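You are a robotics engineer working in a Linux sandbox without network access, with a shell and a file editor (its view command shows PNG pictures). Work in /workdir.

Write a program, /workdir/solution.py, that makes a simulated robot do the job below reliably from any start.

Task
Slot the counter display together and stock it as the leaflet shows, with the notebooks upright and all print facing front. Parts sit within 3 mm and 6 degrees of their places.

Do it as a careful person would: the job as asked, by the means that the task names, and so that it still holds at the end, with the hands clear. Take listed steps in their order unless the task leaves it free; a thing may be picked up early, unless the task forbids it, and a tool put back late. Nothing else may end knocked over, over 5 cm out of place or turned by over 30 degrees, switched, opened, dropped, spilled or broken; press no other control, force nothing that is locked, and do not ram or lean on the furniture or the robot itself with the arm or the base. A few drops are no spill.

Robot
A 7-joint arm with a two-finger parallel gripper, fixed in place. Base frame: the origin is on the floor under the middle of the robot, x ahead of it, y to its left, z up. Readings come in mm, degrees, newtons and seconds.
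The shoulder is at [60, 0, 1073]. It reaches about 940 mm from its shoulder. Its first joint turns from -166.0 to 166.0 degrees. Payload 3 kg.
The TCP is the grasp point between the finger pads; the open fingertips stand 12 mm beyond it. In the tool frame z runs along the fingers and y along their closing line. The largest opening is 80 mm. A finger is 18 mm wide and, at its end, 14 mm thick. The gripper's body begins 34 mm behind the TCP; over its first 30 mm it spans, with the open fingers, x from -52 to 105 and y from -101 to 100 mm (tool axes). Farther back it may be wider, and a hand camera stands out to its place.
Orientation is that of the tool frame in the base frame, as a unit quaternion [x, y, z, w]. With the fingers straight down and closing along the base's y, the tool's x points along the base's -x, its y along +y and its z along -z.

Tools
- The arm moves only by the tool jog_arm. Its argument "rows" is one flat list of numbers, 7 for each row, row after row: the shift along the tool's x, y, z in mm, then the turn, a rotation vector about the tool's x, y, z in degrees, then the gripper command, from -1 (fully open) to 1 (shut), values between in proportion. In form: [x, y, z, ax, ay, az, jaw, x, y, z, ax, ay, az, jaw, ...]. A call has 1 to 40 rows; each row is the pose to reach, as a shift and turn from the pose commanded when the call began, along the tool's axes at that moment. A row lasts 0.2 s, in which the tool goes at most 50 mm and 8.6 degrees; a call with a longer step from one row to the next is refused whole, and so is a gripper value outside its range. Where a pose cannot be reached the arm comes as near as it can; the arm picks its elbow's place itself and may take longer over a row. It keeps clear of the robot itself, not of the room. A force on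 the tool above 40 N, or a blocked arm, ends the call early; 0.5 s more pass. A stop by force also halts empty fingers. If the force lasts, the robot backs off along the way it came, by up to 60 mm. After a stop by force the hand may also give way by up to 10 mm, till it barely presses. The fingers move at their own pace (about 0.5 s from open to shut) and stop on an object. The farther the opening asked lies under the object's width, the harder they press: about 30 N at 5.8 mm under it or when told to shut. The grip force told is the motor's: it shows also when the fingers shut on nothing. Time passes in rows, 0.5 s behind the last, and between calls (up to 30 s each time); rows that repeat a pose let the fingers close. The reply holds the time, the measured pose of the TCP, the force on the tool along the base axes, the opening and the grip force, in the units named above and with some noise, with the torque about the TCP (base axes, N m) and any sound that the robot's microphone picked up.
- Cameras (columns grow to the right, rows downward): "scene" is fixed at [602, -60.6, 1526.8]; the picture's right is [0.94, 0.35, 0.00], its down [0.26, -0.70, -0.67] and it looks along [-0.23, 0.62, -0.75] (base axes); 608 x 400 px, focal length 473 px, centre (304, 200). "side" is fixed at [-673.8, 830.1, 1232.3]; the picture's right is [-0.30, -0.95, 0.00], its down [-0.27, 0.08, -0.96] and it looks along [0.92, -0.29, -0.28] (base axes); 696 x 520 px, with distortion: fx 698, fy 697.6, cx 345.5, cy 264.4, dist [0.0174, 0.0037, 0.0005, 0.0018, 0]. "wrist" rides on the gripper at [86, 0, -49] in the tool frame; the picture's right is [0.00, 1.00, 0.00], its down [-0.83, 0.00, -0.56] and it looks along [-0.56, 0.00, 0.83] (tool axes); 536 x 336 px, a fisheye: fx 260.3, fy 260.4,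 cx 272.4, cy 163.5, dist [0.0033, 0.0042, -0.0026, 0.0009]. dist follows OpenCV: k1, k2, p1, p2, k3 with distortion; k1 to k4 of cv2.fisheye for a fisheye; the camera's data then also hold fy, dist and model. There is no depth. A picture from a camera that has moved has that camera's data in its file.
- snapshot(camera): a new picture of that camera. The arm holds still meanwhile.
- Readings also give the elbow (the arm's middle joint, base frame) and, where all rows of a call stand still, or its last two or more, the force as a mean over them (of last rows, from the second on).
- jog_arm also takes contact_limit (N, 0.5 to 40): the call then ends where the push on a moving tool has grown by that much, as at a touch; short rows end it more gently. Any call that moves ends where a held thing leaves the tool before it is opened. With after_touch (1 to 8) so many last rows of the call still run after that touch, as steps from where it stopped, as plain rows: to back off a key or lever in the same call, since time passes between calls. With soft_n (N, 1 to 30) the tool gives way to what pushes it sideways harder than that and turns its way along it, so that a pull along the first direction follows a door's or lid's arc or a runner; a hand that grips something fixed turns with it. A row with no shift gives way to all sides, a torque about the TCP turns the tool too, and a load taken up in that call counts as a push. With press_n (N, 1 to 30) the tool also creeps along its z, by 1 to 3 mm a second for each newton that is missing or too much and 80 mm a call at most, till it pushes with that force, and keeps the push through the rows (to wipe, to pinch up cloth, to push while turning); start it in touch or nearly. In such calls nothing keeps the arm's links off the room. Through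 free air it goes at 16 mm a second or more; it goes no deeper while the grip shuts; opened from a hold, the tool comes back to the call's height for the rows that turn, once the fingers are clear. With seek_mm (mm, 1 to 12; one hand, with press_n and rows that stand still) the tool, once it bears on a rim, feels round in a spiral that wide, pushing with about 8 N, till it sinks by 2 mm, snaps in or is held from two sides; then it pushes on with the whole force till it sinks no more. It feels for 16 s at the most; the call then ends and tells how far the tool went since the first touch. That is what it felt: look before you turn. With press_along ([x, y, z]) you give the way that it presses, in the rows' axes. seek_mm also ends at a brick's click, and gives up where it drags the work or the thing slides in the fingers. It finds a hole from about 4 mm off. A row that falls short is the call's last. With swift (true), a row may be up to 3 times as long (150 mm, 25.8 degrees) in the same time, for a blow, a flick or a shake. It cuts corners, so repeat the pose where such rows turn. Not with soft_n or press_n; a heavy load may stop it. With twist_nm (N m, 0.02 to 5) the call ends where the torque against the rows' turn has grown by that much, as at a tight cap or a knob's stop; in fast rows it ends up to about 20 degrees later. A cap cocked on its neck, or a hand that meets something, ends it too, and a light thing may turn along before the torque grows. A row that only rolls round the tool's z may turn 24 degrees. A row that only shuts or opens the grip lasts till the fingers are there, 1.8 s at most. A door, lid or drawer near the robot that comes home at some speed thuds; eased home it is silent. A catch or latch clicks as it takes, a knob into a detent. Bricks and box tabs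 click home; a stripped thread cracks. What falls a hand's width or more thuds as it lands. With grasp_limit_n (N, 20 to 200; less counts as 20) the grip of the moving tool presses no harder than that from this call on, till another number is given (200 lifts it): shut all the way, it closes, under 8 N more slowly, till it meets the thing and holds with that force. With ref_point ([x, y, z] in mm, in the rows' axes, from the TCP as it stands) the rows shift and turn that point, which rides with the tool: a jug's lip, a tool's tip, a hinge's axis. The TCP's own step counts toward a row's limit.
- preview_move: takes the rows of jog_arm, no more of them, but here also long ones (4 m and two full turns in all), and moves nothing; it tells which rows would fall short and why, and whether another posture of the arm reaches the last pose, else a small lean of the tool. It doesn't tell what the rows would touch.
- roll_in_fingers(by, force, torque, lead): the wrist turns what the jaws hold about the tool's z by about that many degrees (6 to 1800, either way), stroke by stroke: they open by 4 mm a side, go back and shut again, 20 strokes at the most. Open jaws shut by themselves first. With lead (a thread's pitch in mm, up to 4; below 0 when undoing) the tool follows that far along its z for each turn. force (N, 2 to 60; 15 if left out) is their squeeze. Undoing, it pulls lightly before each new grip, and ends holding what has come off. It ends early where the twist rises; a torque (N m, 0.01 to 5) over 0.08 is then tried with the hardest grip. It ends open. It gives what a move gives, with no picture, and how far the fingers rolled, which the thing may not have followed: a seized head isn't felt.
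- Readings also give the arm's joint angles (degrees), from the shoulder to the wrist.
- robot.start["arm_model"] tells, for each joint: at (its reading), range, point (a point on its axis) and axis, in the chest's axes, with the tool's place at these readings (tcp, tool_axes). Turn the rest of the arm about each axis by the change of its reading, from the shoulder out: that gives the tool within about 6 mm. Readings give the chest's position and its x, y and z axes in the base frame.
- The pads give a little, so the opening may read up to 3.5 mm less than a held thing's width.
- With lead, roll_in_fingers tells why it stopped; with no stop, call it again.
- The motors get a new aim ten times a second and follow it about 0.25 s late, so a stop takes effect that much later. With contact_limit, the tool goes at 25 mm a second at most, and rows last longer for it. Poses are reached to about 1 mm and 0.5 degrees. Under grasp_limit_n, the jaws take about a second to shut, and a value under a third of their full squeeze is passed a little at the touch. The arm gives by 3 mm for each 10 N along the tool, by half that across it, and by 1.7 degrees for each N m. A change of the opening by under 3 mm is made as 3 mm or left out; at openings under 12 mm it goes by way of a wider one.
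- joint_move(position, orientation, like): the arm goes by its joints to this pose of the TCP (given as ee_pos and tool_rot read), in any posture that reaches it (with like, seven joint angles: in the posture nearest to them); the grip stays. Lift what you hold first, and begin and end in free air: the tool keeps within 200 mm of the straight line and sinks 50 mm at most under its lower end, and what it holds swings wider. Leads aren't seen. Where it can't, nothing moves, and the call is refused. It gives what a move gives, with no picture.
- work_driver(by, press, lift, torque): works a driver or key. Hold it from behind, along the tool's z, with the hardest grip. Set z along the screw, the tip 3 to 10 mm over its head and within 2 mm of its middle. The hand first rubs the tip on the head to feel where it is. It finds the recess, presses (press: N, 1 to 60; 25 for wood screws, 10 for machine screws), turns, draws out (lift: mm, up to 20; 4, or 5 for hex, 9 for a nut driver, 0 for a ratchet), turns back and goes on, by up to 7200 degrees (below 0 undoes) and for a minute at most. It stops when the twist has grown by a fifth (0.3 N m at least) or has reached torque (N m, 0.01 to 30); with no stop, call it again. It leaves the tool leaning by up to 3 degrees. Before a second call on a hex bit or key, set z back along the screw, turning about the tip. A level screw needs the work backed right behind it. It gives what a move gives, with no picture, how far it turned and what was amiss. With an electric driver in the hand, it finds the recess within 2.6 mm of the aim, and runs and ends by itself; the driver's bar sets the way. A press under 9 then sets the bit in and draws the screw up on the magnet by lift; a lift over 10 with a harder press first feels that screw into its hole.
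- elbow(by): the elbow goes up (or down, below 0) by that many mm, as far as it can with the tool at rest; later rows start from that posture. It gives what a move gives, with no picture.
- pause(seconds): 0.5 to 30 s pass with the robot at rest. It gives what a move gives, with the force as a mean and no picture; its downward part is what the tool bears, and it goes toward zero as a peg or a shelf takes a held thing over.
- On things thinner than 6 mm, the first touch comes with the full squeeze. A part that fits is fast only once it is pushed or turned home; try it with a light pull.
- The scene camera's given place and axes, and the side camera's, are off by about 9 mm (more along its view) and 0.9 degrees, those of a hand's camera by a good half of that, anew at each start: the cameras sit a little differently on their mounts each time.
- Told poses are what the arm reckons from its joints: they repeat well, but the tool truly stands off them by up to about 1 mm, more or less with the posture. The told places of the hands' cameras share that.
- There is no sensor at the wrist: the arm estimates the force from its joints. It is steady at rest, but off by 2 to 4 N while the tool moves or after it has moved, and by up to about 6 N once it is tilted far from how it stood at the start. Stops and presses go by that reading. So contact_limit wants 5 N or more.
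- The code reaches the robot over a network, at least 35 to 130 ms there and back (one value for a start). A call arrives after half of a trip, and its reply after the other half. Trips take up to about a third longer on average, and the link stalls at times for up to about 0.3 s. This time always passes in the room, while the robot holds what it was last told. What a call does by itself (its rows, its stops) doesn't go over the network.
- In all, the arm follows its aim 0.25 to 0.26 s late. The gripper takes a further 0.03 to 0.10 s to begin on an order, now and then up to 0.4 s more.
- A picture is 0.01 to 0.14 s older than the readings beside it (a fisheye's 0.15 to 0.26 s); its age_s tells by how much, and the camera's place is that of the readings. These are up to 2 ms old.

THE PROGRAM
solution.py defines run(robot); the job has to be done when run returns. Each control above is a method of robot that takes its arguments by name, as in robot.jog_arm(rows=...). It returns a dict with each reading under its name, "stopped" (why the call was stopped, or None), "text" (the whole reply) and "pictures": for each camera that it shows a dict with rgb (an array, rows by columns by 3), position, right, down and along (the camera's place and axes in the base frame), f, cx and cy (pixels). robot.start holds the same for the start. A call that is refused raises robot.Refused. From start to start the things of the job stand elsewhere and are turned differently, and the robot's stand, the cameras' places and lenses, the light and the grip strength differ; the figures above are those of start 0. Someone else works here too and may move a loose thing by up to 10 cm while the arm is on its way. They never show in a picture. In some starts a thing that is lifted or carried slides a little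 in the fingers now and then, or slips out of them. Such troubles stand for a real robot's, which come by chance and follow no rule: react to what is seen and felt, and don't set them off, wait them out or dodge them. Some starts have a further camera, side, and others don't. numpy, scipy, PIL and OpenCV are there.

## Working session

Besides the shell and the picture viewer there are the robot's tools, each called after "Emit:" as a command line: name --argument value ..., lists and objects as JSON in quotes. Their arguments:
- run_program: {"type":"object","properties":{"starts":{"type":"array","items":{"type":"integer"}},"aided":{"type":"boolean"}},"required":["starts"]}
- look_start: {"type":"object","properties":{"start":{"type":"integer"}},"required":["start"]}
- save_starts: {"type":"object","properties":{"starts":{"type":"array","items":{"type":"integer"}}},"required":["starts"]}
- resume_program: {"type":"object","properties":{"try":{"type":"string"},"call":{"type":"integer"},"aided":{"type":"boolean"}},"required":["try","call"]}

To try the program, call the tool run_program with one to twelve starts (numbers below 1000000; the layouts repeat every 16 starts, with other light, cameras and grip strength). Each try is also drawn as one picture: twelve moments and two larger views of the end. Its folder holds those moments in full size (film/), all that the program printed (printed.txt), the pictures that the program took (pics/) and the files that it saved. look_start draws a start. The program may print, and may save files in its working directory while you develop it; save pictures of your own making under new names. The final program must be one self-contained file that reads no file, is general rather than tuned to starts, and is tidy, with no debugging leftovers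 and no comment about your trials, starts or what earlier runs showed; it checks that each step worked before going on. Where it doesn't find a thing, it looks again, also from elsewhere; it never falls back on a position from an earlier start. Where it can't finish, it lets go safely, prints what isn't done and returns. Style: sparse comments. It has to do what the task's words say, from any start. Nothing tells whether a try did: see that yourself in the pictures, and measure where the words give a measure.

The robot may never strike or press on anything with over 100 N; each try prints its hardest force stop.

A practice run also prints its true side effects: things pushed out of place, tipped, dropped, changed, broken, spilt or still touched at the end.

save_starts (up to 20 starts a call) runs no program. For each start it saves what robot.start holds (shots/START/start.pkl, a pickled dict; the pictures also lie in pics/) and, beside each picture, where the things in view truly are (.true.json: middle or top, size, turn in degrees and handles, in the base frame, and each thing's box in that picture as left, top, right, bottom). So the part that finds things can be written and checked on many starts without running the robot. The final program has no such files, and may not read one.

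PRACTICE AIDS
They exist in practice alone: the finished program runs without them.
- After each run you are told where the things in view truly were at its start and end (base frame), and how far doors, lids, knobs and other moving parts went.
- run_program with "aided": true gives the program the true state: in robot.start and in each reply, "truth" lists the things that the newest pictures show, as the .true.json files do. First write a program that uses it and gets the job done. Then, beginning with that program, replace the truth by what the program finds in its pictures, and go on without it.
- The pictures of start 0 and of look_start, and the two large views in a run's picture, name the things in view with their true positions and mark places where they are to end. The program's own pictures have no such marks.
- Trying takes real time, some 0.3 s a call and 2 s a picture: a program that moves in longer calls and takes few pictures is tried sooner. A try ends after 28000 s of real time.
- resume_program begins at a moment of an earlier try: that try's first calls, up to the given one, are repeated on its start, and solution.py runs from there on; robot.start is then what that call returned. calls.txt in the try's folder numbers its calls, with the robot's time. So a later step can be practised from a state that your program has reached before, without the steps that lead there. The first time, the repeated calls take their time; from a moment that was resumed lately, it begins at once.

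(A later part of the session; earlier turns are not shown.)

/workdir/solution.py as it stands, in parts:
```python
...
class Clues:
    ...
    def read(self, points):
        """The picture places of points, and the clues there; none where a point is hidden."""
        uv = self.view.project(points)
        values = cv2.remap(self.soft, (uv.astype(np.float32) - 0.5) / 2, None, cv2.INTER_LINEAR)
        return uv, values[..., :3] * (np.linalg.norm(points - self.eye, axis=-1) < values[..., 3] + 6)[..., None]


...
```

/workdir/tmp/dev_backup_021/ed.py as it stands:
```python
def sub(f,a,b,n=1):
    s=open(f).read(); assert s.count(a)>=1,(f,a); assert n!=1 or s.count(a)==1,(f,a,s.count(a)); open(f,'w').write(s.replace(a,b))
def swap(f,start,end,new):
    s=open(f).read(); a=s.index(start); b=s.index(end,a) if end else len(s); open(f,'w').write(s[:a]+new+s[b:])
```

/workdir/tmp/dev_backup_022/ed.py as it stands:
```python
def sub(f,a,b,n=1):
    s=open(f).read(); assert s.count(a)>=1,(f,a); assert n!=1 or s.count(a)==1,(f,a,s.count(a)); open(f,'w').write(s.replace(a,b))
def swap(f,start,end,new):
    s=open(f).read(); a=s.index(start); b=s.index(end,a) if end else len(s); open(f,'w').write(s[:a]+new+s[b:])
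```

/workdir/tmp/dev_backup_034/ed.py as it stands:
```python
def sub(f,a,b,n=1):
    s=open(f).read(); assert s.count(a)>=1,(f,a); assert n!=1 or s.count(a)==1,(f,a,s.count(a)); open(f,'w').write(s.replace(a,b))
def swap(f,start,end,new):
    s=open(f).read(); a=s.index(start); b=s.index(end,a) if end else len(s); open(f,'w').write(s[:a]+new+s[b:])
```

```bash
cd /workdir/dev; cat p2_vis.py p3_find.py
```

```text
# ---------------------------------------------------------------- seeing

class Lens:
    """The wrist camera's error on its mount, as a pose in the camera's frame."""

    def __init__(self):
        self.local, self.rest = np.eye(4), None


class View:
    """One picture of the wrist camera, with the pose of the hand that took it."""

    def __init__(self, picture, lens, hand, opening):
        self.image = picture["rgb"].astype(np.float32)
        self.lens, self.hand, self.opening = lens, hand, opening
        self.told = pose(picture["position"])
        u, _, vt = np.linalg.svd(np.array([picture["right"], picture["down"], picture["along"]], float).T)
        self.told[:3, :3] = u @ vt
        self.focal = np.array([picture["f"], picture.get("fy", picture["f"])])
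        self.centre = np.array([picture["cx"], picture["cy"]])
        self.dist = picture["dist"]

    @property
    def camera(self):
        return self.told @ self.lens.local

    def project(self, points):
        q = carry(inverse(self.camera), points)
        r = np.hypot(q[..., 0], q[..., 1]) + 1e-9
        angle = np.arctan2(r, q[..., 2])
        bent = angle * np.polyval(list(self.dist[::-1]) + [1], np.minimum(angle, 1.3) ** 2)
        return q[..., :2] * (bent / r)[..., None] * self.focal + self.centre

    def rays(self, uv):
        q = (uv - self.centre) / self.focal
        angle = bent = np.linalg.norm(q, axis=-1, keepdims=True)
        for _ in range(3):
            angle = bent / np.polyval(list(self.dist[::-1]) + [1], angle ** 2)
        return np.concatenate([unit(q) * np.sin(angle), np.cos(angle)], -1) @ self.camera[:3, :3].T

    def inside(self, uv, margin=4):
        height, width = self.image.shape[:2]
        in_circle = np.linalg.norm((uv - self.centre) / self.focal, axis=-1) < 1.02
        return in_circle & (uv > margin).all(-1) & (uv < (width - 1 - margin, height - 1 - margin)).all(-1)

    def sample(self, uv, image=None):
        uv = uv.astype(np.float32)
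        return cv2.remap(self.image if image is None else image, uv[..., 0], uv[..., 1], cv2.INTER_LINEAR,
                         borderMode=cv2.BORDER_REPLICATE)


class Edges:
    """The edges that some bodies should show in a view, and the picture's profile across each.

    Offsets are in pixels, which are widened for what is closer than NEAR unless the hand holds it.
    """
    STEP, NEAR = 0.25, 140.0

    def __init__(self, scene, view, bodies, reach):
        self.view, self.bodies, self.hand = view, bodies, scene.hand
        scene.set_hand(view.hand, view.opening)
        eye, pixel = view.camera[:3, 3], 1 / view.focal[0]
        near = np.array([1 if b.within(scene.hand) else self.NEAR for b in bodies])
        samples = [b.edge_points(eye, 4 * pixel, n) for b, n in zip(bodies, near)]
        self.owner = np.concatenate([np.full(len(p), k) for k, (p, _) in enumerate(samples)])
        self.local = np.vstack([p for p, _ in samples])
        tangent = np.vstack([t @ b.world[:3, :3].T for b, (_, t) in zip(bodies, samples)])
        points = self.points()
        across = np.cross(unit(points - eye), tangent)
        keep = np.flatnonzero(view.inside(view.project(points)) & (np.linalg.norm(across, axis=1) > 0.1))
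        points, across, tangent = points[keep], unit(across[keep]), tangent[keep]

        distance, rays, known = np.linalg.norm(points - eye, axis=1), unit(points - eye), scene.known()
        scale = np.maximum(near[self.owner[keep]] / distance, 1)[:, None]
        seen = cast(known, eye, rays)[0] > distance - 0.5
        sides = (cast(known, eye, unit(rays + k * pixel * scale * across)) for k in (-0.9, 0.9))
        depths, _, materials, normals = zip(*sides)
        seen &= np.abs(np.array(depths) - distance).min(0) < 6 * pixel * scale[:, 0] * distance
        left, right = (PALETTE[m] * (0.78 + 0.22 * n[:, 2:].clip(-0.5, 1)) for m, n in zip(materials, normals))
        crease = materials[0] == materials[1]
        change = np.where(crease[:, None], 0.2 * left * ((normals[0] * normals[1]).sum(1) < 0.6)[:, None], right - left)
        contrast = np.linalg.norm(change, axis=1) / ((left + right).mean(1) / 2 + 15)
        use = seen & (contrast > 0.2)
        self.owner, self.local = self.owner[keep[use]], self.local[keep[use]]
        points, across, tangent, change, contrast, crease, scale = (
            v[use] for v in (points, across, tangent, change, contrast, crease, scale))
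        self.weight = np.minimum(contrast / 0.8, 1)

        self.uv = view.project(points)
        along = unit(view.project(points + 0.1 * tangent) - self.uv)
        normal = along[:, ::-1] * (-1, 1)
        normal *= np.sign(((view.project(points + 0.1 * across) - self.uv) * normal).sum(1))[:, None]
        self.normal, self.offsets = normal / scale, np.arange(-reach - 3, reach + 3.01, self.STEP)
        self.slope = self.strength = np.zeros((0, len(self.offsets)))
        if len(points):
            track = self.uv[:, None] + self.offsets[:, None] * (normal * scale)[:, None]
            profile = sum(view.sample(track + k * along[:, None]) for k in (-0.8, 0, 0.8)) / 3
            gradient = gaussian_filter1d(profile, 0.6 / self.STEP, axis=1, order=1) / self.STEP
            level = gaussian_filter1d(profile.mean(2), 1.5 / self.STEP, axis=1) + 15
            self.slope = (gradient * unit(change)[:, None]).sum(2)
            self.slope[crease] = np.abs(self.slope[crease])
            agreement = (self.slope / (np.linalg.norm(gradient, axis=2) + 1e-3)).clip(0, 1)
            self.strength = (self.slope * agreement / level / contrast[:, None] / 0.2).clip(0, 1) * view.inside(track, 1)

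    def points(self):
        self.hand.local, points = self.view.hand, np.zeros_like(self.local)
        for k, body in enumerate(self.bodies):
            points[self.owner == k] = carry(body.world, self.local[self.owner == k])
        return points

    def shifts(self):
        return ((self.view.project(self.points()) - self.uv) * self.normal).sum(1)

    def jacobian(self, thing, pivot):
        """Pixels across each edge for each mm and degree that a body, or the lens, moves in its frame."""
        points = self.points()
        if isinstance(thing, Lens):
            frame, follows = self.view.camera, -np.ones(len(points))
        else:
            frame, follows = thing.world @ pose(pivot), np.array([b.within(thing) for b in self.bodies])[self.owner]
        here = self.view.project(points)
        slopes = np.stack([((self.view.project(points + 0.01 * axis) - here) * self.normal).sum(1) * 100
                           for axis in frame[:3, :3].T], 1)
        arms = carry(inverse(frame), points)
        return np.c_[slopes, np.radians(np.cross(arms, slopes))] * follows[:, None]

    def match(self, window):
        """The nearest fitting edge in the picture for each point: its offset and how sure it is."""
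        slope, expected = self.slope, self.shifts()
        peak = np.zeros(slope.shape, bool)
        peak[:, 1:-1] = (slope[:, 1:-1] >= slope[:, :-2]) & (slope[:, 1:-1] > slope[:, 2:])
        away = (self.offsets - expected[:, None]) / window
        best = (peak * self.strength * np.exp(-away ** 2 / 2) * (np.abs(away) < 2)).argmax(1).clip(1, slope.shape[1] - 2)
        row = np.arange(len(best))
        a, b, c = (slope[row, best + k] for k in (-1, 0, 1))
        found = self.offsets[best] + self.STEP * (0.5 * (a - c) / np.minimum(a - 2 * b + c, -1e-6)).clip(-1, 1)
        sure = self.strength[row, best] * peak[row, best] * (np.abs(away[row, best]) < 2)
        return found, np.where(sure > 0.2, sure, 0)

    def support(self, body=None):
        """The share of the expected edges that the picture shows where they should be."""
        found, sure = self.match(1.0)
        weight = self.weight * (1 if body is None else self.owner == self.bodies.index(body))
        good = (sure > 0.25) & (np.abs(found - self.shifts()) < 0.9)
        return (weight * good).sum() / (weight.sum() + 2)


def nudge(thing, step, pivot=(0, 0, 0)):
    thing.local = thing.local @ pose(pivot) @ pose(step[:3], step[3:]) @ pose(-np.asarray(pivot))


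def search(scene, view, body, spans, pivot=(0, 0, 0), reach=24):
    """Moves a body to where its edges fit best, within spans of shift and turn."""
    edges = Edges(scene, view, scene.group(body), reach)
    if len(edges.uv) < 8:
        return
    pick = np.linspace(0, len(edges.uv) - 1, min(len(edges.uv), 500)).astype(int)
    jacobian = edges.jacobian(body, pivot)[pick]
    pixels = np.sqrt((jacobian ** 2).mean(0)) * spans
    axes = [np.linspace(-s, s, 2 * int(np.clip(np.ceil(n / 0.9), 1, 14)) + 1) if s else [0] for s, n in zip(spans, pixels)]
    steps = np.array(list(itertools.product(*axes)), np.float32)
    strength = gaussian_filter1d(edges.strength[pick], 0.5 / edges.STEP, axis=1) * edges.weight[pick, None]
    strength[:, [0, -1]] = 0
    index = np.rint((steps @ jacobian.T.astype(np.float32) - edges.offsets[0]) / edges.STEP).astype(np.int32)
    score = strength[np.arange(len(pick)), index.clip(0, len(edges.offsets) - 1)].sum(1)
    score *= 1 - 0.04 * np.linalg.norm(steps / np.maximum(spans, 1e-6), axis=1)
    nudge(body, steps[score.argmax()], pivot)


def offset(thing, pivot=(0, 0, 0)):
    """How far a part is shifted at pivot, and turned, from its rest pose."""
    return twist(pose(-np.asarray(pivot)) @ inverse(thing.rest) @ thing.local @ pose(pivot))


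def refine(scene, views, freedom, windows=(2.0, 1.0, 0.7), pivot=(0, 0, 0), also=()):
    """Fits poses to the edges in the views. freedom gives each thing's likely error in shift and turn."""
    things = list(freedom)
    bodies = [b for b in scene.known() if any(b.within(t) for t in things)] + list(also)
    sigma = np.maximum(np.concatenate([freedom[t] for t in things]), 1e-3)
    total = np.concatenate([np.zeros(6) if t.rest is None else offset(t, pivot) for t in things])
    for window in windows:
        sets = [Edges(scene, view, bodies, 2 * window + 1) for view in views]
        jacobian = np.vstack([np.hstack([e.jacobian(t, pivot) for t in things]) for e in sets])
        matches = [e.match(window) for e in sets]
        gap = np.concatenate([found for found, _ in matches])
        weight = np.concatenate([sure * e.weight for (_, sure), e in zip(matches, sets)])
        step = np.zeros(len(sigma))
        for _ in range(6):
            w = weight / (1 + ((gap - jacobian @ step) / (0.5 * window)) ** 2) / 0.6 ** 2
            normal = jacobian.T @ (jacobian * w[:, None]) + np.diag(sigma ** -2)
            step = np.linalg.solve(normal, jacobian.T @ (w * gap) - total / sigma ** 2)
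        total += step
        for thing, part in zip(things, step.reshape(-1, 6)):
            nudge(thing, part, pivot)
    return sets


TONE = np.array([[1, 1, 1], [3, 0, -3], [-1.5, 3, -1.5]], np.float32) / 3
KINDS = {"edge": "holder", "face": "holder", "post": "holder", "pages": "plinth", "slot": "plinth"}
CELL = 6.0
MOUNT = (4, 4, 7, 0.6, 0.6, 0.6)


def tones(view):
    """Log brightness and two log colour ratios of each pixel, taken against the table's, and how washed out it is."""
    image = cv2.GaussianBlur(view.image, (0, 0), 0.8)
    logs = np.log(image + 8) @ TONE.T
    ring = np.array([[polar(a, r, TABLE) for r in range(380, 900, 15)] for a in range(0, 360, 2)])
    uv = view.project(ring)
    ground = view.sample(uv, logs)[view.inside(uv)]
    table = np.median(ground[ground[:, 1] <= np.quantile(ground[:, 1], 0.25)], 0)
    for _ in range(3):
        table = np.median(ground[(np.abs(ground - table) <= (0.6, 0.07, 0.07)).all(1)], 0)
    return logs - table, ((image.mean(2) - 230) / 15).clip(0, 1)


def likenesses(view):
    """For each kind of surface, how much each pixel looks like it, from 0 to 1."""
    tone, washed = tones(view)
    likes = {}
    for kind in ("table", "plinth", "holder", "orange", "green", "blue", "red", "black"):
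        centre = TONE @ np.log((np.array(COLOURS[kind]) + 8) / (np.array(COLOURS["table"]) + 8))
        darker, lighter = {"table": (-0.6, 0.3), "holder": (-0.2, 0.7), "plinth": (-0.2, 0.1)}.get(kind, (-0.5, 0))
        away, hue = tone - centre, centre * (0, 1, 1)
        away -= away[..., :1].clip(darker, lighter) * (1, 0.1 * (kind == "table"), 0)
        away -= (away @ hue / (hue @ hue + 1e-6)).clip(-0.1, 0.3)[..., None] * hue
        spread = np.array([0.35, 0.07, 0.05]) + np.array([0, 0.1, 0.1]) * np.linalg.norm(hue)
        likes[kind] = np.exp(-0.5 * ((away / spread) ** 2).sum(-1)) * (1 - washed) + washed * (kind == "plinth")
    total = sum(likes.values()) + 0.1
    likes = {kind: (1.1 * like / total).astype(np.float32) for kind, like in likes.items()}
    busy = cv2.blur(np.abs(tone[..., 0] - cv2.blur(tone[..., 0], (7, 7))), (21, 21))
    likes["paper"] = (1.3 * cv2.blur(likes["plinth"], (5, 5)) * (busy / 0.06).clip(0, 1)).astype(np.float32)
    return likes


def unhidden(scene, view, base):
    """A mask of the pixels where base could show."""
    scene.set_hand(view.hand, view.opening)
    covered = np.zeros(view.image.shape[:2], np.uint8)
    for body in (b for b in scene.known() if b.within(scene.hand) or (base is scene.leaflet and b is not base)):
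        for solid in body.solids:
            outline = cv2.convexHull(view.project(carry(body.world, solid.corners)).astype(np.int32))
            cv2.fillConvexPoly(covered, outline, 1)
    return 1 - cv2.dilate(covered, np.ones((9, 9), np.uint8)).astype(np.float32)


def template(scene, base, eye):
    """Points on a standing thing and on the table round it, with what each should look like from eye."""
    bodies = scene.group(base)
    lo, hi = base.corners.min(0) - 10, base.corners.max(0) + 10
    ring = [(x, y, 0) for x in np.linspace(lo[0], hi[0], 25) for y in (lo[1], hi[1])]
    ring += [(x, y, 0) for y in np.linspace(lo[1], hi[1], 25) for x in (lo[0], hi[0])]
    if base is scene.leaflet:
        ring = [p for p in ring if p[1] < 100]
    points = np.vstack([carry(b.world, b.skin) for b in bodies] + [carry(base.world, ring)])
    if base is scene.leaflet:
        points = points[points[:, 2] < TABLE + 130]
    distance = np.linalg.norm(points - eye, axis=1)
    depth, _, material, _ = cast(bodies, eye, unit(points - eye))
    kinds = np.array([KINDS.get(m, m) for m in MATERIALS])[material]
    seen = np.abs(depth - distance) < 1
    seen[:-len(ring)] &= kinds[:-len(ring)] != "table"
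    local, entries = carry(inverse(base.world), points), []
    for kind in np.unique(kinds[seen]):
        mine = local[seen & (kinds == kind)]
        count = min(len(mine), 60 if kind == "table" else int(4 * np.sqrt(len(mine))))
        entries += [(kind, p) for p in mine[np.random.default_rng(0).permutation(len(mine))[:count]]]
    return entries


def candidates(scene, views, base, entries, centre, span, count):
    """The best few places and headings on the table for a template."""
    half, margin = int(span / CELL), int(270 / CELL)
    ticks = np.arange(-half - margin, half + margin + 1) * CELL
    grid = np.stack(np.meshgrid(centre[0] + ticks, centre[1] + ticks, indexing="ij"), -1)
    likes, masks = [likenesses(v) for v in views], [unhidden(scene, v, base) for v in views]

    @functools.cache
    def projected(level):
        points = np.dstack([grid, np.full(grid.shape[:2], TABLE + level)])
        return [(uv, v.inside(uv) * v.sample(uv, mask)) for v, mask in zip(views, masks) for uv in [v.project(points)]]

    @functools.cache
    def chart(kind, level):
        levels = (0, 24) if kind == "table" else (level,)  # a thing hides the table behind its foot
        total = sum(np.max([v.sample(projected(z)[k][0], likes[k][kind]) for z in levels], 0) * projected(level)[k][1]
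                    for k, v in enumerate(views))
        return ((total + 0.03) / (sum(seen for _, seen in projected(level)) + 0.1)).astype(np.float32)

    places = np.array([p for _, p in entries])
    _, groups, counts = np.unique([kind for kind, _ in entries], return_inverse=True, return_counts=True)
    yaws, size = np.arange(0, 360, 5), 2 * half + 1
    score = np.zeros((len(yaws), size, size), np.float32)
    for layer, yaw in zip(score, yaws):
        cells = np.rint(carry(standing(0, 0, 0, yaw), places)[:, :2] / CELL).astype(int) + margin
        sums = np.zeros((len(counts), size, size), np.float32)
        for (kind, p), group, (i, j) in zip(entries, groups, cells):
            sums[group] += chart(kind, round(p[2] / 12) * 12)[i:i + size, j:j + size]
        layer += np.exp(np.average(np.log(sums / counts[:, None, None] + 0.1), 0, counts)) - 0.1
        if base is scene.leaflet:  # it is set up to be read from the robot's side
            layer *= np.abs(wrap(bearing(grid[margin:-margin, margin:-margin].transpose(2, 0, 1)) - yaw - 90)) < 45
    found = []
    for _ in range(count):
        k, i, j = np.unravel_index(score.argmax(), score.shape)
        found.append((score[k, i, j], standing(*grid[i + margin, j + margin], TABLE, yaws[k])))
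        score[(k + np.arange(-2, 3)) % len(yaws), max(i - 3, 0):i + 4, max(j - 3, 0):j + 4] = 0
    return found


def find(scene, views, base, calibrated=True):
    """Searches the views for a thing that stands on the table; tells whether it was found."""
    before, lens = base.local, views[0].lens
    if before is None:
        base.local = standing(0, 0, TABLE)
        eye = np.array([0, 0 if base is scene.plinth else -300 if base is scene.leaflet else -150, TABLE + 420])
        centre, span = np.mean([v.hand[:2, 3] for v in views], 0), 620
    else:
        eye, centre, span = views[-1].camera[:3, 3], before[:2, 3], 170
    mount, results = lens.local, []
    for colour_score, guess in candidates(scene, views, base, template(scene, base, eye), centre, span, 8):
        base.local = guess
        view = min(views, key=lambda v: np.linalg.norm(v.project(guess[:3, 3] + (0, 0, 30)) - v.centre))
        search(scene, view, base, (14, 14, 0, 0, 0, 6))
        freedom = {base: (10, 10, 0, 0, 0, 5)} | ({} if calibrated else {lens: MOUNT})
        edges, = refine(scene, [view], freedom, (3, 2, 1))
        results.append((edges.support(), colour_score, base.local))
        lens.local = mount
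    support, colour_score, best = max(results, key=lambda r: r[0] + r[1])
    note("find", base.name, [r[:2] for r in results])  #D
    found = support > 0.5 and colour_score > 0.4
    base.local = best if found else before
    return found
```

```bash
cd /workdir/dev; cat p3_loose.py
```

```text
# ---------------------------------------------------------------- finding a fallen part

NEIGHBOURS = (0, 0), (1, 0), (-1, 0), (0, 1), (0, -1)
FLIPS = (0, 0, 0), (180, 0, 0), (0, 180, 0), (0, 0, 180)


def tone_of(colours):
    return np.log((np.asarray(colours) + 8) / (np.array(COLOURS["table"]) + 8)) @ TONE.T


def resemblance(tone, centre, darker, lighter):
    away, hue = tone - centre, centre * (0, 1, 1)
    away[..., 0] -= away[..., 0].clip(darker, lighter)
    away -= ((away * hue).sum(-1) / ((hue * hue).sum(-1) + 1e-6)).clip(-0.25, 0.3)[..., None] * hue
    spread = np.array([0.2, 0.06, 0.045]) + np.array([0, 0.1, 0.1]) * np.linalg.norm(hue, axis=-1, keepdims=True)
    return np.exp(-0.5 * ((away / spread) ** 2).sum(-1))


def table_votes(views, points):
    """How much more the points look like the table than like something else."""
    return sum(view.sample(uv, likenesses(view)["table"] - 0.5) * view.inside(uv) for view in views for uv in [view.project(points)])


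def fit_edge(views, edge, stages):
    """Moves a frame, with y outwards, onto the table's edge."""
    line = np.outer(np.arange(-500, 501, 10), (1, 0, 0))
    for shift, turn, half in stages:
        frames = [edge @ standing(0, y, 0, yaw) for y in np.linspace(-shift, shift, 31) for yaw in np.linspace(-turn, turn, 31)]
        inner, outer = (table_votes(views, np.array([carry(frame, line + (0, y, 0)) for frame in frames])) for y in (-half, half))
        edge = frames[(inner - outer).sum(1).argmax()]
    return edge


def table_top(scene, views):
    """A frame on the table's front edge, and in it the least and greatest x and y of what the views show of the table."""
    ticks = np.arange(-1100, 1101, 8.0)
    grid = np.dstack([*np.meshgrid(ticks, ticks), np.full((len(ticks),) * 2, TABLE)])
    top = cv2.morphologyEx((table_votes(views, grid) > 0.4).astype(np.uint8), cv2.MORPH_OPEN, np.ones((5, 5)))
    taken = np.any([(np.abs(carry(inverse(b.world), grid)) < b.corners.max(0)).all(-1) for b in scene.bases[:3]], 0)
    _, labels = cv2.connectedComponents(cv2.dilate(top | taken, np.ones((7, 7))))
    seen = grid[np.isin(labels, labels[taken]) & (top | taken > 0)]
    lines = ConvexHull(seen[:, :2]).equations
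    distances = lines @ np.r_[SHOULDER[:2], 1]
    out = lines[distances.argmax(), :2]
    edge = standing(*SHOULDER[:2] - distances.max() * out, TABLE, np.degrees(np.arctan2(-out[0], out[1])))
    edge = fit_edge(views, edge, ((90, 15, 6), (9, 1.5, 3)))
    x, y, _ = carry(inverse(edge), seen).T
    return edge, (x[y < 0].min(), y.min()), (x[y < 0].max(), 0)


def table_margin(table, points):
    """How far inside the table's edges the points are."""
    edge, lo, hi = table
    local = carry(inverse(edge), points)[..., :2]
    return np.minimum(local - lo, hi - local).min(-1)


class Clues:
    """What a view shows that the known things do not explain: patches of a part's colour, and edges."""

    def __init__(self, scene, view, part):
        scene.set_hand(view.hand, view.opening)
        self.view, self.eye = view, view.camera[:3, 3]
        height, width = view.image.shape[:2]
        uv = np.stack(np.meshgrid(np.arange(0.5, width, 2), np.arange(0.5, height, 2)), -1)
        rays, known = view.rays(uv), scene.known()
        depth, owner, material, normal = (a.reshape(uv.shape[:2] + a.shape[1:]) for a in cast(known, self.eye, rays.reshape(-1, 3)))
        full, washed = tones(view)
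        tone = view.sample(uv, full)
        off_table = (owner < 0) & (table_margin(scene.table, self.eye + depth[..., None] * rays) < 0)
        unknown = off_table | (material == MATERIALS.index("paper")) | ~view.inside(uv)

        expected = np.zeros_like(tone)
        surface = material + 100 * (owner + 1) + 10000 * np.rint(normal + 1) @ (1, 3, 9)
        for label in np.unique(surface):
            mine = surface == label
            usual = tone_of(PALETTE[material[mine][0]])
            alike = mine & ~unknown & (resemblance(tone, usual, -1.0, 0.3) > 0.3) if mine.sum() > 150 else mine & False
            expected[mine] = np.median(tone[alike], 0) if alike.sum() > 100 else usual - (0.3 * (normal[mine][0, 2] < 0.5), 0, 0)
        usual = np.max([resemblance(tone, np.roll(expected, shift, (0, 1)), -0.5, 0.25) for shift in NEIGHBOURS], 0)
        own = part.colour
        like = resemblance(tone, tone_of(COLOURS[own]), -1.2 if own == "face" else -0.6, 0.2)
        colour = np.log((like + 0.12) / (np.where(unknown, like, usual) + 0.12)) / 2

        dx, dy = (cv2.Sobel(full * (1, 2.5, 2.5), cv2.CV_64F, *d, scale=1 / 8) for d in ((1, 0), (0, 1)))
        xx, yy, xy = (dx * dx).sum(2), (dy * dy).sum(2), (dx * dy).sum(2)
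        strength = np.sqrt(xx + yy) + 1e-6
        edge = np.dstack([strength ** 2, xx - yy, 2 * xy]) / strength[..., None] ** 2 * ((strength - 0.03) / 0.07).clip(0, 1)[..., None]
        explained = np.max([(surface != np.roll(surface, shift, (0, 1))) | (np.abs(depth - np.roll(depth, shift, (0, 1))) > 12)
                            for shift in NEIGHBOURS], 0)
        edge = view.sample(uv, cv2.blur(edge, (2, 2)).astype(np.float32)) * (~unknown * (1 - 0.8 * explained))[..., None]
        self.maps = np.dstack([colour, edge[..., 1:]]).astype(np.float32)
        self.depth = depth.astype(np.float32)
        self.blur(0.5)

    def blur(self, sigma):
        maps = self.maps.copy()
        maps[..., 0] = np.maximum(maps[..., 0], maps[..., 0] / max(sigma, 1) ** 2)
        self.soft = np.dstack([cv2.GaussianBlur(maps, (0, 0), sigma) * np.float32([1, *[max(sigma, 1)] * 2]), self.depth])

    def read(self, points):
        """The picture places of points, and the clues there; none where a point is hidden."""
        uv = self.view.project(points)
        values = cv2.remap(self.soft, (uv.astype(np.float32) - 0.5) / 2, None, cv2.INTER_LINEAR)
        return uv, values[..., :3] * (np.linalg.norm(points - self.eye, axis=-1) < values[..., 3] + 6)[..., None]


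def outline_and_face(part, count=64):
    """Points round a part's outline and over its face, in its middle plane."""
    solids = part.solids[:1] if part.colour == "orange" else part.solids
    mask, y = np.zeros((300, 260), np.uint8), np.mean([s.corners[:, 1].mean() for s in solids])
    for solid in solids:
        cv2.fillConvexPoly(mask, cv2.convexHull(np.rint(solid.corners[:, ::2] + (130, 20)).astype(np.int32)), 1)
    mask = cv2.morphologyEx(mask, cv2.MORPH_CLOSE, np.ones((7, 7)))
    ring = cv2.findContours(mask, cv2.RETR_EXTERNAL, cv2.CHAIN_APPROX_NONE)[0][0][:, 0]
    lo, size = ring.min(0), np.ptp(ring, axis=0)
    cells = np.rint(size / np.sqrt(mask.sum() / count)).astype(int)
    face = lo + (np.argwhere(np.ones(cells)) + 0.5) / cells * size
    face = face[mask[tuple(face.astype(int).T[::-1])] > 0]
    return [np.insert(p - (130.0, 20), 1, y, axis=1) for p in (ring[np.arange(count) * len(ring) // count], face)]


def pose_scores(clues, outline, face, turns, places):
    points = np.vstack([outline, face]) @ turns.transpose(0, 2, 1) + places[:, None]
    n, score = len(outline), -0.15 * (TABLE - points[..., 2].min(1)).clip(0)
    for clue in clues:
        uv, values = clue.read(points)
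        along = np.roll(uv[:, :n], 1, 1) - np.roll(uv[:, :n], -1, 1)
        length = np.linalg.norm(along, axis=2)
        x, y = along.transpose(2, 0, 1) / (length + 1e-6)
        edges = (((y * y - x * x) * values[:, :n, 1] - 2 * x * y * values[:, :n, 2]) * length).sum(1) / (length.sum(1) + 60)
        facing = np.abs((turns[:, :, 1] * unit(points.mean(1) - clue.eye)).sum(1))
        score += (facing + 0.1) * values[:, n:, 0].mean(1) + edges * (0.4 + 0.6 * facing.clip(0, 0.3) / 0.3)
    return score / len(clues)


def likely_poses(clues, part, last, count=5):
    """Lets many guessed poses climb towards the clues, and gives the best that differ."""
    outline, face = outline_and_face(part)
    middle, rng = face.mean(0), np.random.default_rng(0)
    outline, face = outline - middle, face - middle
    for clue in clues:
        clue.blur(2)
    spots = rng.uniform((-260, -260, 0), (260, 260, 150), (200, 200, 3)) + (*last[:2, 3], TABLE)
    values = np.mean([clue.read(spots)[1] for clue in clues], 0).reshape(-1, 3)
    chance = np.exp(18 * values[:, 0].clip(None, 0.35))
    places = spots.reshape(-1, 3)[rng.choice(len(chance), 6000, p=chance / chance.sum())]
    angles = rng.uniform(0, 360, (len(places), 3))
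    angles[:, 1:] = np.where(rng.random((len(places), 2)) < 0.7, angles[:, 1:] // 90 * 90, angles[:, 1:])
    turns = Rotation.from_euler("ZXY", angles, degrees=True).as_matrix()
    turns[:1000] = last[:3, :3] @ Rotation.from_euler("z", rng.normal(0, 12, (1000, 1)), degrees=True).as_matrix()
    places[:500] = rng.normal(carry(last, middle), 15, (500, 3)) * (1, 1, 0) + np.outer(TABLE + middle[2] + rng.uniform(0, 40, 500), (0, 0, 1))
    for keep, sigma, stride, rounds in ((6000, 4, 14, 1), (1500, 4, 12, 14), (400, 2.5, 7, 30), (120, 1.3, 4, 60), (40, 0.7, 2, 80)):
        for clue in clues:
            clue.blur(sigma)
        turns, places = turns[:keep], places[:keep]
        score = pose_scores(clues, outline, face, turns, places)
        for _ in range(rounds):
            step = rng.normal(0, stride, (keep, 6)) * (rng.random((keep, 6)) < 0.5)
            flips = np.array(FLIPS)[rng.choice(4, keep, p=(0.88, 0.04, 0.04, 0.04))]
            new_turns = turns @ Rotation.from_rotvec(0.8 * step[:, 3:] + flips, degrees=True).as_matrix()
            new_places = places + (turns @ step[:, :3, None])[..., 0]
            new_score = pose_scores(clues, outline, face, new_turns, new_places)
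            better = new_score > score
            turns[better], places[better], score[better] = new_turns[better], new_places[better], new_score[better]
        order = np.argsort(-score)
        turns, places, score = turns[order], places[order], score[order]
    found = []
    for turn, place, value in zip(turns, places, score):
        m = pose(place - turn @ middle)
        m[:3, :3] = turn
        if all(np.linalg.norm(place - carry(other, middle)) > 10 or abs(turn[:, 1] @ other[:3, 1]) < 0.98 for _, other in found):
            found.append((value, m))
    return [m for _, m in found[:count]]


def label_contrast(scene, views, book):
    """How much paler than the cover a notebook is where the labels at its foot should be."""
    paler, contrast = unit(tone_of(COLOURS["paper"]) - tone_of(COLOURS[book.colour])) * (1, 2.5, 2.5), []
    for view, (side, label, cover) in itertools.product(views, ((-1, (14, 20, 26, 32), (-24, -16, -8, 0)), (1, (-6, 0, 4, 10), (-26, -20, 24, 30)))):
        points, eye = carry(book.world, [(x, side * 4.2, z) for x in label + cover for z in (10, 12.5, 15)]), view.camera[:3, 3]
        scene.set_hand(view.hand, view.opening)
        distance, uv = np.linalg.norm(points - eye, axis=1), view.project(points)
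        if (cast(scene.known(), eye, unit(points - eye))[0] > distance - 0.5).all() and view.inside(uv).all():
            paleness = (tone_of(view.sample(uv[None])[0]) @ paler).reshape(2, -1).mean(1)
            contrast.append((paleness[0] - paleness[1], abs(unit(points[0] - eye) @ book.world[:3, 1])))
    return sum(c * w for c, w in contrast) / (sum(w for _, w in contrast) + 0.1)


def fit_loose(scene, views, part, freedom=(6, 6, 6, 5, 5, 5), windows=(5, 3, 2, 1)):
    sets = refine(scene, views, {part: freedom}, windows, part.middle)
    return np.average([edges.support() for edges in sets], weights=[edges.weight.sum() + 1 for edges in sets])


def settle(scene, views, part, support):
    """Levels a part that seems to lie or stand squarely, if the views agree."""
    free, up = part.local, part.local[2, :3]
    axis = np.eye(3)[np.abs(up).argmax()] * np.sign(up[np.abs(up).argmax()])
    if up @ axis < 0.985 or part is scene.header:
        return
    nudge(part, (0, 0, 0, *np.degrees(np.cross(axis, up))), part.middle)
    height = carry(part.local, part.corners)[:, 2].min() - TABLE
    part.local = shifted(part.local, z=-height * (height < 4))
    upward = np.abs(axis)
    if fit_loose(scene, views, part, (*(3 - 3 * upward * (height < 4)), *(3 * upward)), (2, 1, 1)) < support - 0.04 - 0.1 * (height < 4):
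        part.local = free


def find_loose(scene, views, part, last):
    """Searches the views for a part that has fallen from the pose last; tells whether it was found."""
    part.put(None, None)
    outline, face = outline_and_face(part)
    clues, fits = [Clues(scene, view, part) for view in views], []
    for guess in likely_poses(clues, part, last):
        for flip in FLIPS:
            part.local = guess
            nudge(part, (0, 0, 0, *flip), (outline.min(0) + outline.max(0)) / 2)
            support = fit_loose(scene, views, part)
            score = pose_scores(clues, outline, face, part.local[None, :3, :3], part.local[None, :3, 3])[0]
            labels = label_contrast(scene, views, part) if part in scene.notebooks else 0
            turned = np.linalg.norm(twist(inverse(last) @ part.local)[3:])
            note("fit", support, score, labels, turned, part.local[2, :3])  #D
            fits.append((support + score / 2 + np.clip(labels, -0.4, 0.4) / 2 - turned / 5000, support, part.local))
        value, support, part.local = max(fits, key=lambda fit: fit[0])
        if value > 1.2 and support > 0.7:
            break
    if value < 0.65 or support < 0.55:
        part.local = None
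        return False
    settle(scene, views, part, support)
    note("loose", value, support, part.local[2, :3], carry(part.local, part.middle))  #D
    return True
```

```bash
cd /workdir/dev; cat all8.sh; cat t33.py; ls ../runs | cut -c1-3 | uniq -c | tail -15; grep -h "^found\|^edge" ../runs/034_start10[05]/notes.txt
```

```text
export OMP_NUM_THREADS=1 OPENBLAS_NUM_THREADS=1
(timeout 560 python t8.py 0 1 2 3 4 5 6 7 > /tmp/a.txt 2>&1 &  timeout 560 python t8.py 8 9 10 11 12 13 14 15 > /tmp/b.txt 2>&1; wait); cat /tmp/a.txt /tmp/b.txt
# offline rescue planning chains on the cached worlds: t33.py ids
from lib import *
import lib,pickle; lib.DEBUG=False
try: TB=pickle.load(open('/workdir/tmp/tables.pkl','rb'))
except Exception: TB={}
def table_of(run):
    if run not in TB:
        sc,v=replay(run,8); L=v.lens; keep=L.local
        sv=[replay(run,j,Scene(),L)[1] for j in range(3)]; L.local=keep
        TB[run]=table_top(sc,sv); pickle.dump(TB,open('/workdir/tmp/tables.pkl','wb'))
    return TB[run]
def job_of(sc):
    class A: held=None
    j=J0(sc); j.arm=A(); j.steps=leaflet_steps(sc); j.done=[]; j.tried=[]; j.dragged={}
    fresh=Scene(); B=fresh.bases
    j.homes={p:(sc.bases[B.index(q.parent)],q.rest) for p,q in zip(sc.parts,fresh.parts)}; j.homes[sc.boards[2]]=j.homes[sc.boards[0]]
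    sc.hand.local=None
    return j
def load_world(w):
    sc=Scene(); B=sc.bases+sc.parts
    for b,(p,l,r) in zip(B,w['state']): b.parent=None if p is None else B[p]; b.local=l; b.rest=r
    sc.table=table_of(w['run']); j=job_of(sc); part=B[w['part']]
    return j,[s for s in j.steps if s.part is part][0]
def chain(j,step):
    part=step.part; o=''
    for _ in range(6):
        t=time.time()
        if j.is_ready(step): return o+' READY '+(part.parent.name if part.parent else '')
        try: action,plan=j.tactic(step)
        except Lost: return o+' LOST %.0fs'%(time.time()-t)
        j.tried.append((step,action)); o+=' '+action.__name__
        if action==j.slide: o+='(%.0f mm, tilt %.0f)'%(np.linalg.norm(carry(plan[2],part.middle)-carry(part.world,part.middle)),tilt_of(part.world@plan[0])); part.put(None,plan[2])
        else:
            hold=plan[-1]; hand=plan[0][-1] if action==j.scoop else part.world@hold
            o+='(w%.0f tilt %.0f r%.0f)'%(width(part,hold),tilt_of(hand),radius(hand[:3,3]))
            j.scene.hand.local=hand; part.put(j.scene.hand,inverse(hold)); j.arm.held=part
            r=j.place_for(step,[hold]); j.arm.held=None; j.scene.hand.local=None
            if not r: return o+' NOWHERE'
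            m=r[1].base.world@r[1].seat if isinstance(r[1],Step) else r[1]
            o+='->%s tilt %.0f'%('groove' if isinstance(r[1],Step) else 'flat' if abs(m[2,1])>.9 else 'upright' if m[2,2]>.9 else 'sideways',tilt_of(m@hold)); part.put(None,m)
        o+=' %.0fs;'%(time.time()-t)
    return o+' ...'
if __name__=='__main__':
    W=pickle.load(open('/workdir/tmp/worlds.pkl','rb'))
    ids=range(int(sys.argv[1]),int(sys.argv[2])) if len(sys.argv)>2 else map(int,sys.argv[1].split(','))
    for k in ids:
        if k in W:
            j,step=load_world(W[k]); print(k,step.part.name,step.part.local[2,:3],end=''); print(chain(j,step),flush=True)
      1 020
      1 021
      6 022
      1 023
      1 024
      1 025
      1 026
      1 027
      1 028
      1 029
      1 030
      1 031
      1 032
      1 033
     12 034
found plinth [351.84 519.46 -137.72]
found book holder [613.37 313.38 -52.65]
found board holder [151.29 719.54 -50.31]
found leaflet [532.47 747.52 -51.18]
found plinth [332.95 397.80 -147.80]
found book holder [585.12 230.21 -75.19]
found board holder [129.20 634.15 -55.24]
found leaflet [461.88 647.14 -34.97]
edge [-0.00 0.93 0.00 0.00 0.00 -0.15] 293.65 135.05
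```

```bash
cd /workdir/dev; python - <<'EOF'
from ed import *
sub('x4.txt','X_CHANCE = 0.4\nX_SKIP = ("header",)\n','X_CHANCE, X_HEADER = 0.1, 1.0\n')
sub('x4.txt','step.part.name not in X_SKIP and rng.random() < X_CHANCE and int(rng.integers(3, 26))','rng.random() < (X_HEADER if step.part.name == "header" else X_CHANCE) and int(rng.integers(3, 30))')
EOF
cat build.py; python build.py x4.txt; python -c "import ast;ast.parse(open('/workdir/solution.py').read())"
```

```text
import sys,os,re
D=os.path.dirname(os.path.abspath(__file__))
s=''.join(open(D+'/'+f).read() for f in sorted(os.listdir(D)) if re.match(r'p\d_.*\.py$',f))
if sys.argv[1:]==['final']:
    s=''.join(l for l in s.splitlines(True) if not l.rstrip().endswith('#D'))
else:
    s+=open(D+'/hooks.txt').read()
    for f in sys.argv[1:]: s+='\n'+open(D+'/'+f).read()
compile(s,'solution.py','exec')
open('/workdir/solution.py','w').write(s); print(len(s.splitlines()),'lines')
2359 lines
```

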